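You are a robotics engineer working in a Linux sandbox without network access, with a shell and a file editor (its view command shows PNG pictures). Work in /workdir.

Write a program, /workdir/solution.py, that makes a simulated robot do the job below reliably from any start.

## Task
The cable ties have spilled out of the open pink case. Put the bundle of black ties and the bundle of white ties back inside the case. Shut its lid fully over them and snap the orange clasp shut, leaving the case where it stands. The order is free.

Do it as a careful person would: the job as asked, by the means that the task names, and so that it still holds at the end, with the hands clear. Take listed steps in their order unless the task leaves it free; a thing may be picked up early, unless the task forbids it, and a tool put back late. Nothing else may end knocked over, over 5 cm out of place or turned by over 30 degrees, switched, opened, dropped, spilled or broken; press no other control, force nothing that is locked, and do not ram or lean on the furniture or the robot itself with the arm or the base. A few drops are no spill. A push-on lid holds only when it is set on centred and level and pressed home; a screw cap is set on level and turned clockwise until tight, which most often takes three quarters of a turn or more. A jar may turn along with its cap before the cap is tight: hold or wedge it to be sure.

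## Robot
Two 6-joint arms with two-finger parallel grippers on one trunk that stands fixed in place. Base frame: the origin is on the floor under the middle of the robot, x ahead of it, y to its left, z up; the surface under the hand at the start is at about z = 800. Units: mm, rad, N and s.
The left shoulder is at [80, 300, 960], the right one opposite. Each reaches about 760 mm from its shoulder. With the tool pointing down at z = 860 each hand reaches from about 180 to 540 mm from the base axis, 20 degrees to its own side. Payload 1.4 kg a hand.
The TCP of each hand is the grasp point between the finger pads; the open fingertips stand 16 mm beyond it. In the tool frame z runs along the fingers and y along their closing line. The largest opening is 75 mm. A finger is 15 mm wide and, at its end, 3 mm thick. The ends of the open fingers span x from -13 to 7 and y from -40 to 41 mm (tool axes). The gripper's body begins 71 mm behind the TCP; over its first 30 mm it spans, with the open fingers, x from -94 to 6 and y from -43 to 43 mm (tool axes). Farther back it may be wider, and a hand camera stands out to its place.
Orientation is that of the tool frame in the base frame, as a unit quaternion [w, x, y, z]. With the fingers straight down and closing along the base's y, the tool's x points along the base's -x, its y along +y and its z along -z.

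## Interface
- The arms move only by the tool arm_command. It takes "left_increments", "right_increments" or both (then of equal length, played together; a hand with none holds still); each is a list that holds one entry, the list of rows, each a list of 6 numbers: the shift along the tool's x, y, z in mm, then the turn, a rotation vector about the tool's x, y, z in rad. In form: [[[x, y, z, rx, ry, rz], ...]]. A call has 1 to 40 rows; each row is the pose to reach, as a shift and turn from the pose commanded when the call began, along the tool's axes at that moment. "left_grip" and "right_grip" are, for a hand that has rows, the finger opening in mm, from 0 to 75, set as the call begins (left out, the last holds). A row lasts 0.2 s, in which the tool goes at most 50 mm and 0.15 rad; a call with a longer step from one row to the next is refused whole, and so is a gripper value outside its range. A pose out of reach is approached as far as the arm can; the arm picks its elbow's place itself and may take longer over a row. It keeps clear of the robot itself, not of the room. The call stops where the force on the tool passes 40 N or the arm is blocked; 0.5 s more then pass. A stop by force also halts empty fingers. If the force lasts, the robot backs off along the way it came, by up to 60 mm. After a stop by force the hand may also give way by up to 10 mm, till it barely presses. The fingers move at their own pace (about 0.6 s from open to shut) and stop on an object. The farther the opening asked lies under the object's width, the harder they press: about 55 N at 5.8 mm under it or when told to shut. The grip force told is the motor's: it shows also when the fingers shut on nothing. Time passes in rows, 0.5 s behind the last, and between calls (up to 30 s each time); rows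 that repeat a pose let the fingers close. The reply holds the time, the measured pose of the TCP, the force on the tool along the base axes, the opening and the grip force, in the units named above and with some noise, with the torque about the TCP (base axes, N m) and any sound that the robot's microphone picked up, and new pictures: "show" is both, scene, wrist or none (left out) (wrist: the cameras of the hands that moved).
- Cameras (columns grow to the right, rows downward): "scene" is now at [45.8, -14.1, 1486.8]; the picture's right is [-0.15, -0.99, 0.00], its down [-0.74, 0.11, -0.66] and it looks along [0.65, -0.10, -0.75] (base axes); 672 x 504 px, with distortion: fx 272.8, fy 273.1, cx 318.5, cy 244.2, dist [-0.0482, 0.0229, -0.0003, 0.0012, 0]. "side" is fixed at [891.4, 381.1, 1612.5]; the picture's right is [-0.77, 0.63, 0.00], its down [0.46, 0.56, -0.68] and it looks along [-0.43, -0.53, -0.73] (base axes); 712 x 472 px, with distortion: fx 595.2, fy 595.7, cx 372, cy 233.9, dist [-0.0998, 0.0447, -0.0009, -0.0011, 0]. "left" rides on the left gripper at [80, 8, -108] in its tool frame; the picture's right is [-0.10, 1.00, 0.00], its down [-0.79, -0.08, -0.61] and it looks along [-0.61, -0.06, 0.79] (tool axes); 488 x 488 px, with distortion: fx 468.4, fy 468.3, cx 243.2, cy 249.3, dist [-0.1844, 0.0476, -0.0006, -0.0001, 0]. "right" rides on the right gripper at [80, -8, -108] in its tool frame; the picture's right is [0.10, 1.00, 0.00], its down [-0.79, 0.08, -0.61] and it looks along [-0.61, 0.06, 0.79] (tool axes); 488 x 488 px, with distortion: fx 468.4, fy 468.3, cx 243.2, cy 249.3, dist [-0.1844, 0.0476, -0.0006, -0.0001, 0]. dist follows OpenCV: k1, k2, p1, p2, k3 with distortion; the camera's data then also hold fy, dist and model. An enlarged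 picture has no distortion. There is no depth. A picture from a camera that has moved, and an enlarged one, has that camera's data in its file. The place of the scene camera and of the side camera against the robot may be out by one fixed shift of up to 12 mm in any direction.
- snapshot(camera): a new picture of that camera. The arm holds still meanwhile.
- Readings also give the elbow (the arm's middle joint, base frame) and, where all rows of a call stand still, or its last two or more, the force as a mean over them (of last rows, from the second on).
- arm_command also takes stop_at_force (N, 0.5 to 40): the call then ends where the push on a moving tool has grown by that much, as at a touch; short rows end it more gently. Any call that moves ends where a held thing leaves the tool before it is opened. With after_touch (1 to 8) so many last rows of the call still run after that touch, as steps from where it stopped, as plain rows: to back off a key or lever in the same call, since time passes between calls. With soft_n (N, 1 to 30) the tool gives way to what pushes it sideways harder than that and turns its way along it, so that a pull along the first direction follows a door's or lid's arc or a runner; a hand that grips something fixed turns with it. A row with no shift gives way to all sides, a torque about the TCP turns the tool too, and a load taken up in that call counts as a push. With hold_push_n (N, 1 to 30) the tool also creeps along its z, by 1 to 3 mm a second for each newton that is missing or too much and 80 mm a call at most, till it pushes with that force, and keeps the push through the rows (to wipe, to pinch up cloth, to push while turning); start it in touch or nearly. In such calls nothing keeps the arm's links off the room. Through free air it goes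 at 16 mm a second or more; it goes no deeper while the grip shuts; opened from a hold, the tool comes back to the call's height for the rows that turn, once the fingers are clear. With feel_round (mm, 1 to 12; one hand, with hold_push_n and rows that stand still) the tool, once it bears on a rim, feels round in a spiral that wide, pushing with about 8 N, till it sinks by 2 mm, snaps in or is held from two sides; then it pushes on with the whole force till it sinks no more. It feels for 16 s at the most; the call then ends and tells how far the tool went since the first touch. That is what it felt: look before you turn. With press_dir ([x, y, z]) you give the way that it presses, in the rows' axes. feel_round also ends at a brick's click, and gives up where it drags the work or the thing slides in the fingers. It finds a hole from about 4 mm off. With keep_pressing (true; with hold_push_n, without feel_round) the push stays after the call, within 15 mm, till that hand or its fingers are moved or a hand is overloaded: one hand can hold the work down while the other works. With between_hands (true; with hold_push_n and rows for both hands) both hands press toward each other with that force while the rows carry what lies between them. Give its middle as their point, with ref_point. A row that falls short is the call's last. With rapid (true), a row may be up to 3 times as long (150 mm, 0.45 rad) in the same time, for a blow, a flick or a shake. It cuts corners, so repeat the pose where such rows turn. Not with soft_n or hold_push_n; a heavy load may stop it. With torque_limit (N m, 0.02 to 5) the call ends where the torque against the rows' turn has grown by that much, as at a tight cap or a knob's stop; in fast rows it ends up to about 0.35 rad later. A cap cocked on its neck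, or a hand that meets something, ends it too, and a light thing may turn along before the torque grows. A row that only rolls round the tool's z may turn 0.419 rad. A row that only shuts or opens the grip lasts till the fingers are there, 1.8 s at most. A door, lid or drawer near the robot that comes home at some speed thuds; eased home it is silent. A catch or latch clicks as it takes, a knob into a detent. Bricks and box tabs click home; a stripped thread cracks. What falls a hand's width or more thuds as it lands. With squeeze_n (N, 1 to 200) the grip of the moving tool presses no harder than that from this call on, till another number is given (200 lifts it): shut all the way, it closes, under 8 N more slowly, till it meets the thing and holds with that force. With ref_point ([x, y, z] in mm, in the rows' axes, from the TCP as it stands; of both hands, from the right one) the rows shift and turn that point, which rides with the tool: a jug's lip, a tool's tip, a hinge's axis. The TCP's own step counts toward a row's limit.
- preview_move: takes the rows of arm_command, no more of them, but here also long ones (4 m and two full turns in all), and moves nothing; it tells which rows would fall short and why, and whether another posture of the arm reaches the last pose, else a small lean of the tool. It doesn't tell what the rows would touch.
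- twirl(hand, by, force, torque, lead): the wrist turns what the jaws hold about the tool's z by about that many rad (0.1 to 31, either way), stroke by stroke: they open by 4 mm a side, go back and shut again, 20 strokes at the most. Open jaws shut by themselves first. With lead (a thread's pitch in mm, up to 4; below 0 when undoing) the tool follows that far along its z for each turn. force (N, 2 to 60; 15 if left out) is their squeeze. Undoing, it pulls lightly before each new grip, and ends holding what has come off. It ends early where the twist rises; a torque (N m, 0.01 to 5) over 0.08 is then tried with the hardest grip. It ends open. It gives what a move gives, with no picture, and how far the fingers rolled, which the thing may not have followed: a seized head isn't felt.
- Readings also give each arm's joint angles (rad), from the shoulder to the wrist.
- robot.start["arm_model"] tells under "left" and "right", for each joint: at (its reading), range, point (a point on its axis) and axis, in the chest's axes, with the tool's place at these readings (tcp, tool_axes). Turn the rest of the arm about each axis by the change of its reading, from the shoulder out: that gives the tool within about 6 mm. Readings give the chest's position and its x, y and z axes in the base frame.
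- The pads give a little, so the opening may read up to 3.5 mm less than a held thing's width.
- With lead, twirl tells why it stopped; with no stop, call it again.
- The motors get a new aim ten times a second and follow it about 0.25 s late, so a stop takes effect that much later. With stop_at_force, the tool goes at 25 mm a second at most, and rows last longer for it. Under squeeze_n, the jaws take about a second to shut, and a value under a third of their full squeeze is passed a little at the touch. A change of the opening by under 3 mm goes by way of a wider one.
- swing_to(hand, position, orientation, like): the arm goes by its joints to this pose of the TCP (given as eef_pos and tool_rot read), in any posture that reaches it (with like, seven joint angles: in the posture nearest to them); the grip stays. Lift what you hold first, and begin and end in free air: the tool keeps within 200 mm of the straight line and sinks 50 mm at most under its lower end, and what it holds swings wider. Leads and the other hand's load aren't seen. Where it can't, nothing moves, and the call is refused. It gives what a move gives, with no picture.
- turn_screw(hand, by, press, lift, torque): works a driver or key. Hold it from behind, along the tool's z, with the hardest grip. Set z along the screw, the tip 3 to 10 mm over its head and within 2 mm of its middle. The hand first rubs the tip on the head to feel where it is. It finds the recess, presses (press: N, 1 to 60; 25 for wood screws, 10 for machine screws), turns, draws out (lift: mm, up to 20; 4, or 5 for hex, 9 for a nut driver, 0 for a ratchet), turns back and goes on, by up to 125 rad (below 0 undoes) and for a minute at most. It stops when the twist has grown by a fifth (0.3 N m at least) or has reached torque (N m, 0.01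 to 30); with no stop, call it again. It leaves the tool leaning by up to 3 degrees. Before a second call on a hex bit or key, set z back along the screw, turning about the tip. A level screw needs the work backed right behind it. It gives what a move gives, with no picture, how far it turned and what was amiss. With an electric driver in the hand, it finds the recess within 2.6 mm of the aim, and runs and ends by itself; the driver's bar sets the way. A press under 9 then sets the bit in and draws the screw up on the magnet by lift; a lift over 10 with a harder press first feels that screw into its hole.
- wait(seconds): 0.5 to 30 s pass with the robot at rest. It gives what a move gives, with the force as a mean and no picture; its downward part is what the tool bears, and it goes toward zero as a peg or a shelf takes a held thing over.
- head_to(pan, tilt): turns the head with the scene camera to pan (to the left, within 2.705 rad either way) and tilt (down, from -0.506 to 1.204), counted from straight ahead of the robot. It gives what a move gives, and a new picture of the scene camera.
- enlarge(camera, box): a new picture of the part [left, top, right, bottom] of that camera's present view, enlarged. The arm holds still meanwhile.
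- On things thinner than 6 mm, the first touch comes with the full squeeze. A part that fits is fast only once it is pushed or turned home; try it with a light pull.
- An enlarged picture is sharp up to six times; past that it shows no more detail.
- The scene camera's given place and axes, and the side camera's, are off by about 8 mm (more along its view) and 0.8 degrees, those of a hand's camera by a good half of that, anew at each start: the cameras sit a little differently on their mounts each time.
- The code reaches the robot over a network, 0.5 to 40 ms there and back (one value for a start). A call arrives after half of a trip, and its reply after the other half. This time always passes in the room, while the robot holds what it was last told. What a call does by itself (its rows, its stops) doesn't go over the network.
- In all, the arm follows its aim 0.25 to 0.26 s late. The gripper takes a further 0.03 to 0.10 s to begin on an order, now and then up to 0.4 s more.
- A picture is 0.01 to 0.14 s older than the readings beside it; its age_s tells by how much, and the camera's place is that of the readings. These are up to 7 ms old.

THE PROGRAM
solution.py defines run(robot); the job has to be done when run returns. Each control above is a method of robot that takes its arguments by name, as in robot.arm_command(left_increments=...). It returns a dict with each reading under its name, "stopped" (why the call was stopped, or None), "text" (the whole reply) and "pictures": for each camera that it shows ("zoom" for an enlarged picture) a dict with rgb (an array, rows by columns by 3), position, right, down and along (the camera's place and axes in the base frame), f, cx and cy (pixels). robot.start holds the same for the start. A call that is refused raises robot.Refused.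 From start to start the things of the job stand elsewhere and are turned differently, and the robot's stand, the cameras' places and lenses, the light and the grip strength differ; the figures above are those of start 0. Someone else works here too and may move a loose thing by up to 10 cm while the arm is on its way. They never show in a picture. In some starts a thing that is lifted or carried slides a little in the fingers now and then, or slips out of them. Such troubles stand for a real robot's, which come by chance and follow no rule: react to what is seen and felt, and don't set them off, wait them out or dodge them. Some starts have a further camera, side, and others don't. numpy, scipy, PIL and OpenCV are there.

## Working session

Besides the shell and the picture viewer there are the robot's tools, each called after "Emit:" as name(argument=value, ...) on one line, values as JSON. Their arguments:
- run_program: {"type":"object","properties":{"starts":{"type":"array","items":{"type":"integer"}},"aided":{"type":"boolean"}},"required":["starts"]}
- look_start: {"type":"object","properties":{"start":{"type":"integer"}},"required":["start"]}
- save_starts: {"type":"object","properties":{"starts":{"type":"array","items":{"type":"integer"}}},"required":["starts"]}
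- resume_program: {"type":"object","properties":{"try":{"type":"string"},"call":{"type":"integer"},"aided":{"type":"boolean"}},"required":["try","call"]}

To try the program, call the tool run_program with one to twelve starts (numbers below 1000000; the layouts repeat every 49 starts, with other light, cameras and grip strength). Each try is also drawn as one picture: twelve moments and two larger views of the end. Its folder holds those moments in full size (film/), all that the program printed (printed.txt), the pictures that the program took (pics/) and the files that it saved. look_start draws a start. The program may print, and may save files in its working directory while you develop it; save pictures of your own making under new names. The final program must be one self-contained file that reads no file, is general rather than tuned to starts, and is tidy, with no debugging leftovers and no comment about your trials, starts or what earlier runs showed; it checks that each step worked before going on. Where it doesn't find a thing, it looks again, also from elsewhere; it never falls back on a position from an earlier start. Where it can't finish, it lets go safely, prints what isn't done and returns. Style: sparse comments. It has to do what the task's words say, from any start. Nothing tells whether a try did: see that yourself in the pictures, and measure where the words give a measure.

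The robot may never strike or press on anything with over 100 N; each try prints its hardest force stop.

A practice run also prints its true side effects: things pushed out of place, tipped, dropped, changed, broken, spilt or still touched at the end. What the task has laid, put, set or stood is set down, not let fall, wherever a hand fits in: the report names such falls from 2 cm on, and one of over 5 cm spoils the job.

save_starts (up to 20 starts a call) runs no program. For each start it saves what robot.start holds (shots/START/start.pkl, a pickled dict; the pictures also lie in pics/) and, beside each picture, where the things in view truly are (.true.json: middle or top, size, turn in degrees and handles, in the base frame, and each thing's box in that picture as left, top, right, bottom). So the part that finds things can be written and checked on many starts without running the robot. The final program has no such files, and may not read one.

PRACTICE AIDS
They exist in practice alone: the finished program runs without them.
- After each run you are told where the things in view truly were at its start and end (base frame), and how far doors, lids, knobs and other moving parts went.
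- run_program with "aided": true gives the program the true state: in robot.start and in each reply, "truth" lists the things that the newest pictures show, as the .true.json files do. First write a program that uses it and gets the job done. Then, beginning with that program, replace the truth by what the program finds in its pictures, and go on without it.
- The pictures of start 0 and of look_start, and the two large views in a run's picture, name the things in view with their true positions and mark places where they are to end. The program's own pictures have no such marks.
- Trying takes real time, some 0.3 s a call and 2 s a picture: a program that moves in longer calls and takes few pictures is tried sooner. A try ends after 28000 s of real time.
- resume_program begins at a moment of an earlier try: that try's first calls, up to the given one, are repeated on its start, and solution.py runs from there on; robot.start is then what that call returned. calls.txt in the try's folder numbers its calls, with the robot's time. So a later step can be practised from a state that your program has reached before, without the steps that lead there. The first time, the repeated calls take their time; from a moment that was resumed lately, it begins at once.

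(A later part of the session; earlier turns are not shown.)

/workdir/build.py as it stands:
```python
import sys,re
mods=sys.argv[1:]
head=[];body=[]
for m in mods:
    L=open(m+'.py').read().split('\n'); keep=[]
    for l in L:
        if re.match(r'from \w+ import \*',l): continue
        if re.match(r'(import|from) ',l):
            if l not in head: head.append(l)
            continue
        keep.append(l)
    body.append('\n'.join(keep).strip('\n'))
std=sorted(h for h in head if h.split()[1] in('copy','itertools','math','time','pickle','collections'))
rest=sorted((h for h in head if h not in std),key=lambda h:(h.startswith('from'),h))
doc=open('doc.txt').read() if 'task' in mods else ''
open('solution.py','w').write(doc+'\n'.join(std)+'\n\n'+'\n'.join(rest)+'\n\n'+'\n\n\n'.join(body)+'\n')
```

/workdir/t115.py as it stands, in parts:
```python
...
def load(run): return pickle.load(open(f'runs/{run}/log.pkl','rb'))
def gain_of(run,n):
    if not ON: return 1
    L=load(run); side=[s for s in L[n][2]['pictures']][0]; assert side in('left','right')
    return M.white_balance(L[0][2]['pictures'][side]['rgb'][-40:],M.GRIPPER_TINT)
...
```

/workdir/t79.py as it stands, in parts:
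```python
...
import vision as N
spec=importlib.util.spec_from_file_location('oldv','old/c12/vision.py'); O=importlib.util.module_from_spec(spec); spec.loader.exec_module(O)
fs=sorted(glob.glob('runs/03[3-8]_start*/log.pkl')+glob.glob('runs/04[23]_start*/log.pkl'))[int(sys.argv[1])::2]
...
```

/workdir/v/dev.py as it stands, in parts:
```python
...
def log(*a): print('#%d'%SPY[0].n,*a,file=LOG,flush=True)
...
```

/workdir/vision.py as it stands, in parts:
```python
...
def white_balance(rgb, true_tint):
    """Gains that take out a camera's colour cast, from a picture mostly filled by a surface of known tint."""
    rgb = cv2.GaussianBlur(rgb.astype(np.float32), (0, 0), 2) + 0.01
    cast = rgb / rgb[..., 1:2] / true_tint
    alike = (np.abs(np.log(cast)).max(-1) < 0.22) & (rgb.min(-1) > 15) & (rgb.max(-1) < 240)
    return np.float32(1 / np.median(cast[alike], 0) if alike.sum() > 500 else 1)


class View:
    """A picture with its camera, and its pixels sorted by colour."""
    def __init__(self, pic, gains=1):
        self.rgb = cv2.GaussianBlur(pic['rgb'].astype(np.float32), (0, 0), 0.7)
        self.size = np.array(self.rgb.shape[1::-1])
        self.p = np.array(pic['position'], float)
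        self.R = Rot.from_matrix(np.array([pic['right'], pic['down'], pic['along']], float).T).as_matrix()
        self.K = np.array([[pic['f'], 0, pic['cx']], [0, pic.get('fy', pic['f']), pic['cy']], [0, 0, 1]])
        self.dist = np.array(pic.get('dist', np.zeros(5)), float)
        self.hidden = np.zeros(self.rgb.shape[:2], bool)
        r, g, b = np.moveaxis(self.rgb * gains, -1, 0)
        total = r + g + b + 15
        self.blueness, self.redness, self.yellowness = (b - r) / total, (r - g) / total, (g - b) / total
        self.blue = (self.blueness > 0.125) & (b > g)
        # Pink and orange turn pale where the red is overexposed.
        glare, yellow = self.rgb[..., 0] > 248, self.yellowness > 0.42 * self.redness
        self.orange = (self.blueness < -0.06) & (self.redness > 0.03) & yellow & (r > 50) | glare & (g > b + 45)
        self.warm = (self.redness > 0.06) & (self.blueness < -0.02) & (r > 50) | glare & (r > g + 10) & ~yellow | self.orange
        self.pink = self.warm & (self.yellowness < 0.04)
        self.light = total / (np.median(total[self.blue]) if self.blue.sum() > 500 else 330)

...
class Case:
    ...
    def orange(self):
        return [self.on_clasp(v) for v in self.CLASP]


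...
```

View /workdir/v/pic.png

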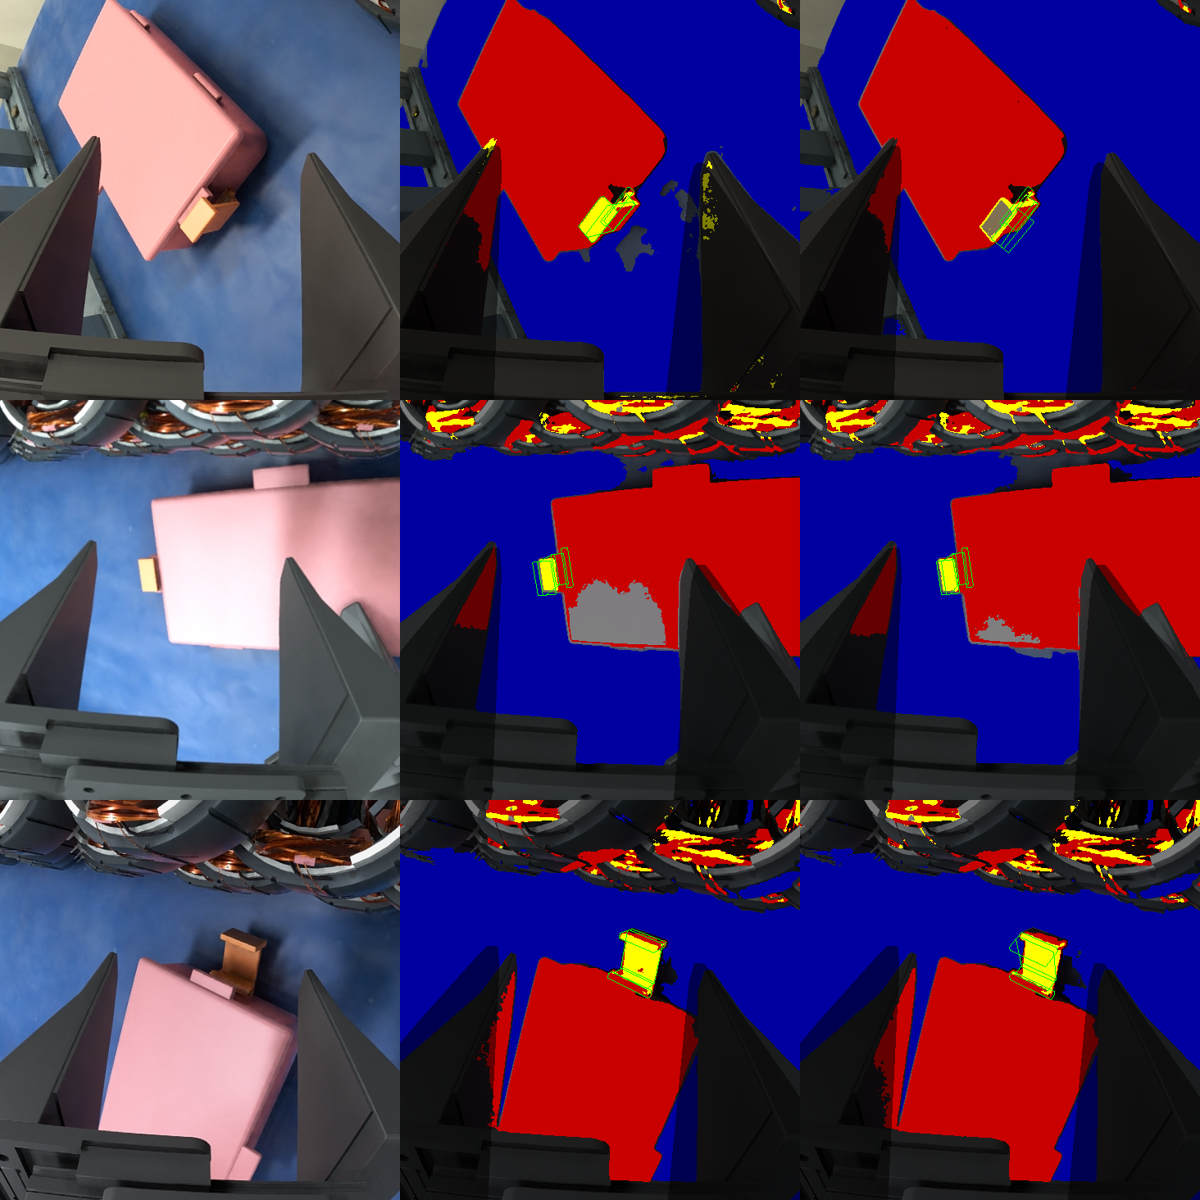

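```bash
cd /workdir && python3 - <<'E'
import pickle,numpy as np,vision as M
np.set_printoptions(suppress=True,precision=3,linewidth=200)
L=pickle.load(open('runs/038_start36/log.pkl','rb')); side,pic=list(L[244][2]['pictures'].items())[0]
g=M.white_balance(L[0][2]['pictures'][side]['rgb'][-40:],M.GRIPPER_TINT); v=M.View(pic,g)
for y,x in((268,242),(275,238),(262,262),(200,200)): print(v.rgb[y,x],v.redness[y,x],v.yellowness[y,x],v.blueness[y,x],v.orange[y,x])
# how the brightest pixels look under a cast
import glob
from PIL import Image
for f in ['runs/055_start209/pics/036_right.png','runs/055_start209/pics/009_right.png','runs/055_start203/pics/000_left.png','runs/055_start204/pics/000_left.png']:
    a=np.array(Image.open(f).convert('RGB')).reshape(-1,3); s=a.sum(1); print(f,a[s>=np.percentile(s,99.7)].mean(0))
E
```

```text
[254.432 222.439 166.606] 0.026163563 0.061592896 -0.08775646 False
[254.837 221.378 165.207] 0.028447207 0.062510155 -0.09095736 False
[160.198  85.893  49.247] 0.21278319 0.10518581 -0.317969 True
[254.988 193.619 184.8  ] 0.07161079 -0.012436408 -0.05917439 False
runs/055_start209/pics/036_right.png [255. 255. 255.]
runs/055_start209/pics/009_right.png [254.402 237.043 218.916]
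runs/055_start203/pics/000_left.png [194.977 205.307 207.044]
runs/055_start204/pics/000_left.png [210.359 223.744 236.001]
```

```bash
cd /workdir && python3 - <<'E'
s=open('vision.py').read()
s=s.replace("r, g, b = np.moveaxis(self.rgb * gains, -1, 0)","r, g, b = np.moveaxis(np.minimum(self.rgb * gains, 255), -1, 0)")
s=s.replace("glare, yellow = self.rgb[..., 0] > 248, self","glare, yellow = np.maximum(r, self.rgb[..., 0]) > 248, self")
s=s.replace("glare & (g > b + 45)","glare & (g > b + 32)")
open('vision.py','w').write(s)
s=open('t114.py').read()
s=s[:s.index("def gain_of")]
open('t114.py','w').write(s)
E
(timeout 560 python3 t114.py 1 > v/r0.txt 2>&1 & timeout 560 python3 t115.py 1 > v/r1.txt 2>&1; wait); echo SCENE; cat v/r0.txt; echo HAND; cat v/r1.txt
cp solution.py /tmp/keep.py; python3 build.py kin vision arm world plan task spy2 exp10 && cp solution.py v/dev.py; cp /tmp/keep.py solution.py; timeout 200 python3 emu.py 055_start209 shots/209/start.pkl 9 2>&1 | cut -c1-200 | tail
```

```text
SCENE
033_start1 93 [-16.27   0.06  19.27 188.     0.22  47.4   61.3 ]
033_start1 95 [-14.69   0.06  13.38 200.     0.23  47.4   61.3 ]
033_start1 97 [ -9.19   0.     9.61 236.     0.3   47.4   61.3 ]
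052_start1007 72 [  3.36  -3.82   0.68 448.     0.98  -0.    70.  ]
340
[[ -0.5   -2.15   0.02 360.     0.88]
 [ -0.38  -1.7    0.11 537.8    0.92]
 [  0.09   0.74   0.43 612.     0.98]
 [  1.05   1.82   0.92 666.2    1.  ]
 [  1.91   2.8    1.74 696.     1.  ]]
[[ -16.27   -4.71    0.    188.      0.22]
 [  -0.72   -1.18    0.    568.      0.97]
 [   0.02    0.21    0.24  680.      0.99]
 [   0.72    4.88    0.82 1030.4     1.  ]
 [   3.36    8.61   19.27 1136.      1.  ]]
HAND
042_start0 97 70.0 err -6 sigma 3.1 424 1.0
043_start43 141 0.0 err -12 sigma 1.3 196 0.93
054_start64 110 70.0 err -27 sigma 0.9 340 0.65
342 sure 340 shut: err [-12.4  -1.7   1.    2.1   2.7] open [-26.7  -1.6   1.    3.2   5.4]
('black', np.True_) 196 [0.15 0.55 0.69 0.8  0.85 0.88]
('white', np.False_) 102 [-0.    0.03  0.06  0.13  0.17  0.31]
('white', np.True_) 94 [0.53 0.69 0.77 0.85 0.9  0.92]
#5 survey black [399.    90.13 806.  ] 0.89
#5 survey white [701.01  83.97 806.  ] 0.64
#5 plan_carry right [  1.8   -0.3   -0.    -0.04   5.11   0.45  -0.55 -22.12   0.42  -0.13  -0.06  -0.26   0.37] 7.8
#9 mount right 1 0.1
#9 look case 512 0.96 [-0. -0.  0.] [109.4 -13.9] gaze -0.84
```

```bash
cd /workdir && cmp solution.py old/final2.py; sed -n 176,480p task.py | grep -v "^ *log("
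```

```text
        new = self.look_for(arm, colour, old.points(), hint)
        if new is None:
            self.refuted.append(self.world.bundles.pop(colour).p)
            return False
        if new.R[:, 0] @ old.R[:, 0] < 0:
            new = Bundle(new.p, new.yaw + np.pi, -new.pitch)
        self.world.note(colour, new)
        return colour in self.world.bundles and np.linalg.norm(new.p - old.p) < 25 and apart(new.R, old.R) < 0.2

    def look_inside(self):
        """Notes which bundles lie in the case, or partly in it."""
        world, points, seen = self.world, block((-65, 0, 65), (-35, 35), (12,)), []
        for _ in range(2):
            arm = self.choose(plan_look, world.case.world(points), None, 290)[0]
            fit = self.look_at_case(arm, points, None, 290)
            if fit:
                for colour in COLOURS:
                    b = find_bundle(fit.view, world.case, colour, world.case.p, 100, world.case.covers)
                    if b.score > 0.42:
                        world.note(colour, b)
                        seen.append(world.case.local(b.p))
                # One bundle may hide the other.
                world.packed = {c: b for c, b in world.packed.items() if any(np.linalg.norm(b.p - p) < 35 for p in seen)}
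                return
            self.survey()

    def seek(self, colour):
        world = self.world
        self.survey()
        if not world.knows(colour):
            self.look_inside()
        around = world.case.world([(0, 150, 6), (0, -130, 6), (190, 0, 6), (-170, 0, 6)])
        for spot in [*self.picked[-1:], *around, *self.refuted[1:], *block((620, 400), (0, 200, -150), (TABLE + 6,))]:
            if world.knows(colour):
                return
            points = spot + block((-40, 40), (-40, 40), (0,))
            arm, _, cost = self.cheapest(plan_look, points, None, 320)
            if cost < 60:
                self.calibrate(arm)
                found = self.look_for(arm, colour, points, None, 320)
                if found:
                    world.note(colour, found)
        if not world.knows(colour):
            raise Stuck(f'the {colour} bundle was not found')

    def bundle_in_place(self, arm, colour, old):
        """A last look from just over the bundle. The view may be a poor one, so it does not object twice running."""
        new = find_bundle(self.picture(arm)[1], self.world.case, colour, old.p, 90)
        there = colour in self.doubted or new.score > 0.4 and np.linalg.norm(new.p - old.p) < 25
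        self.doubted = set() if there else {colour}
        return there

    def pick(self, arm, colour, x):
        """Grips the bundle and lifts it. Gives its middle and axes in the tool."""
        bundle = self.world.bundles.pop(colour)
        p, R, middle, axes = grasp(bundle, x)
        self.picked.append(p + R @ middle)
        above = p + 60 * backward(R)
        if self.approach(arm, above, p, R, PICK_GAP, lambda: self.bundle_in_place(arm, colour, bundle)):
            # Leaning fingers rise off the table as they close, so the hand sinks with them.
            arm.line(p - (1.5 + 16 * abs(x[2])) * UP, R, pace=3, grip=DROP_GAP)
            arm.grip(0)
            if 7 < arm.gap < 34:
                arm.held, arm.source = middle + BUNDLE_POINTS @ axes.T, (above, p, R)
            else:
                arm.grip(DROP_GAP)
        if not arm.line(above, R, pace=20):
            arm.lift()
        return middle, axes

    def release(self, arm):
        p, R = arm.pose(arm.aim)
        arm.held = None
        arm.grip(max(DROP_GAP, arm.gap + 12))
        arm.follow(arm.model.inverse(np.array([p - 14 * R[:, 2], p - 14 * R[:, 2] + 50 * UP]), R)[0], pace=15)

    def put_back(self, arm):
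        if arm.holds():
            self.approach(arm, *arm.source)
            self.release(arm)

    def move(self, arm, colour, x):
        x = plan_move(self.world, arm, colour, x)[0]
        self.pick(arm, colour, x)
        p, R = grasp(moved_to(x), x)[:2]
        arm.source = p + 60 * backward(R), p, R
        self.put_back(arm)

    def draw(self, arm, colour, x):
        p, R = drag(arm, self.world.bundles[colour], plan_drag(self.world, arm, colour, x)[0])[:2]
        if self.travel(arm, p[0], R, grip=0) and arm.line(p[1], R, pace=10):
            arm.settle()
            arm.follow(arm.model.inverse(p[2:], R)[0], pace=8)
        arm.lift(50 * backward(R))

    def bring_nearer(self, colour, now):
        """Sets or drags the bundle to a place from which it is clearly easier to carry. False if there is none."""
        arm, x, cost = self.choose(plan_move, colour)
        R, goal, action = grasp(self.world.bundles[colour], x)[1], moved_to(x), self.move
        if cost > 12 and (pull := self.choose(plan_drag, colour))[2] < cost:
            arm, x, cost = pull
            _, R, middles, yaws, _ = drag(arm, self.world.bundles[colour], x)
            goal, action = Bundle(middles[-1], yaws[-1]), self.draw
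        after = copy.copy(self.world)
        after.bundles = {**after.bundles, colour: goal}
        later = min(plan_carry(after, a, colour)[1] for a in self.arms)
        if cost > 60 or later > 0.7 * now - 4:
            return False
        if self.confirm(arm, colour, R):
            action(arm, colour, x)
            self.survey()
        return True

    def carry(self, arm, colour, x):
        world = self.world
        middle, axes = self.pick(arm, colour, x)
        for tolerance in (0.15, 0.22, 0.3):
            if arm.holds() and not self.look_at_case(arm, RIM, lay(world.case, middle, axes, x[6:])[1]):
                self.survey()
            if arm.holds():
                y, cost = search(LAYS, lambda y: lay_cost(world, arm, colour, middle, axes, y), 600, 10, x[6:])
                p, R = lay(world.case, middle, axes, y)
                there = cost < 40 and self.approach(arm, p + 55 * UP, p, R, check=lambda: self.case_in_place(arm, tolerance))
                if there and arm.holds():
                    self.release(arm)
                    return self.look_inside()
                arm.lift()
        self.put_back(arm)

    def stow(self, colour):
        world = self.world
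        for _ in range(10):
            if not world.knows(colour):
                self.seek(colour)
            if colour in world.packed:
                return
            arm, x, cost = self.choose(plan_carry, colour)
            if cost > 21 and self.bring_nearer(colour, cost):
                continue
            if cost > 55:
                raise Stuck(f'the {colour} bundle is out of reach')
            if self.confirm(arm, colour, grasp(world.bundles[colour], x)[1]):
                x, exact = plan_carry(world, arm, colour, x)
                if exact < max(cost, 19) + 3:
                    self.carry(arm, colour, x)
        raise Stuck(f'the {colour} bundle is not in the case')

    def stow_all(self):
        for _ in range(3):
            for colour in COLOURS:
                self.stow(colour)
            self.survey()
            if len(self.world.packed) == len(COLOURS):
                return
        raise Stuck('the bundles do not stay in the case')

    def shut_lid(self):
        world = self.world
        for _ in range(4):
            arm, x, _ = self.choose(plan_lid)
            p, R, _ = lid_sweep(arm, world.case, x)
            if self.travel(arm, p[0], R[0], grip=0):
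                q = arm.model.inverse(p, R)[0]
                if arm.follow(q[1:2], pace=15) and arm.follow(q[2:-1], pace=7) and arm.follow(q[-1:], pace=3):
                    arm.line(p[-1] - 4 * UP, pace=2)
                    world.case.lid = 0.0
                arm.lift()
            self.survey()
            if world.case.lid < LID_SHUT:
                return
        raise Stuck('the lid is not shut')

    def press_on_lid(self, arm, y):
        p, R = hold(arm, self.world.case, y)
        return (self.approach(arm, p[0], p[1] + 3 * UP, R, 0)
                and any(arm.press(depth) and np.linalg.norm(arm.miss()) > 15 for depth in (23, 8)))

    def slide(self, goal):
        world = self.world
        for _ in range(3):
            shift = goal - world.case.p
            if abs(shift @ world.case.R[:, 0]) < 9:
                break
            arm, x, cost = self.choose(plan_shove, shift)
            if cost > 45:
                break
            p, R, gained, _ = shove(arm, world.case, shift, x)
            if self.approach(arm, p[0], p[1], R, 0) and arm.follow(arm.model.inverse(p[2:], R)[0], pace=5):
                world.case = world.case.changed([*gained[:2], 0, 0, 0])
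            arm.lift(40 * backward(R))
            self.survey()

    def clasp_shut(self, arm, hint, limit):
        """Looks at the clasp from near by, and from other sides if it is hidden."""
        case = self.world.case
        end = case.local(case.on_clasp(CLASP_END))
        points = np.r_[block((50,), (-35, 35), (50,)), block((104,), (-14, 14), (52,)), [end]]
        for roll, distance in ((0, 220), (0.8, 280), (-0.8, 280)):
            fit = self.look_at_case(arm, points, turn(2, roll) @ hint, distance)
            if fit and fit.cov[10, 10] < 0.1 ** 2:
                return fit.case.clasp < limit
        return False

    def draw_clasp(self, worker, holder):
        """Strokes the clasp up, pressing harder after a stroke that slipped off. True once it is seen shut."""
        world = self.world
        R = hook(worker, world.case, plan_hook(world, worker)[0])[1]
        place, before, side, slipped = world.case.p, np.inf, 0, []
        for _ in range(7):
            # A clasp that is only just shut gets one more stroke to seat it.
            if self.clasp_shut(worker, R[0], CLASP_SHUT * (1 if before < CLASP_SHUT else 0.7)):
                return True
            if world.case.clasp > max(0.5 * before, CLASP_SHUT):
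                slipped.append(side)
            sliding = np.linalg.norm(world.case.p - place) > 20 and world.case.clasp > 0.3
            if len(slipped) > 3 or sliding or holder and np.linalg.norm(holder.miss()) < 5:
                break
            x, cost = plan_hook(world, worker, slipped)
            before, side = world.case.clasp, x[4]
            p, R, _, over = hook(worker, world.case, x)
            p[2:-1] -= min(7 * len(slipped), 11, 40 * before) * world.case.R[:, 0]
            if self.approach(worker, p[0], p[1], R[0], 0):
                worker.trim = np.zeros(6)
                if worker.follow(worker.model.inverse(p[2:], R)[0], pace=3):
                    world.case.clasp = 0.0
            worker.lift(40 * backward(R[0]))
        return False

    def work_clasp(self, tried):
        """One hand holds the case down while the other draws the clasp up."""
        world = self.world
        while True:
            cost, worker, holder, y = plan_clasp(world, self.arms, tried)
            new = [arm for arm in (worker, holder) if arm and arm.looks < 2]
            if not new:
                break
            for arm in new:
                self.calibrate(arm)
        tried.append(worker)
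        if holder:
            if not self.press_on_lid(holder, y):
                holder.lift()
                return False
            world.other = swept(holder, holder.q, 0)
        shut = self.draw_clasp(worker, holder)
        self.park(worker)
        world.other = None
        if holder:
            holder.lift()
        return shut

    def shut_clasp(self):
        """Where no arm reaches round the clasp, the case is drawn nearer for it and put back afterwards."""
        world, tried, leeway, limit = self.world, [], 20, CLASP_SHUT
        home = world.case.p
        for _ in range(4):
            shift = plan_shift(world, self.arms, tried)
            if shift.any():
                tried, leeway = [], 0
                self.slide(world.case.p + shift)
            # The head camera's coarser view gets more slack once a hand camera has seen the clasp shut.
            limit += CLASP_SHUT * self.work_clasp(tried)
            self.survey()
            if world.case.clasp < limit:
                break
        if np.linalg.norm(world.case.p - home) > leeway:
            self.slide(home)
        if world.case.clasp > limit or world.case.lid > LID_SHUT:
            raise Stuck('the clasp is not shut over the lid')

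    def let_go(self):
        for arm in self.arms:
            self.put_back(arm)
            if np.abs(arm.aim - PARKED).max() > 0.01:
                arm.lift()


def main(robot):
    job = Job(robot)
    steps = {'finding the things': job.survey, 'putting the bundles in': job.stow_all,
             'shutting the lid': job.shut_lid, 'shutting the clasp': job.shut_clasp}
    try:
        for name in list(steps):
            steps[name]()
            del steps[name]
    except (Stuck, robot.Refused, np.linalg.LinAlgError, cv2.error) as reason:
        print(f'Stopped: {reason}. Not done: {", ".join(steps)}.')
        job.let_go()
```

```bash
cd /workdir && python3 final.py && wc -l solution.py && cp solution.py old/final3.py && diff old/final2.py solution.py
```

```text
Traceback (most recent call last):
  File "/workdir/final.py", line 12, in <module>
    assert 'SPY' not in s and 'log(' not in s
           ^^^^^^^^^^^^^^^^^^^^^^^^^^^^^^^^^^
AssertionError
```

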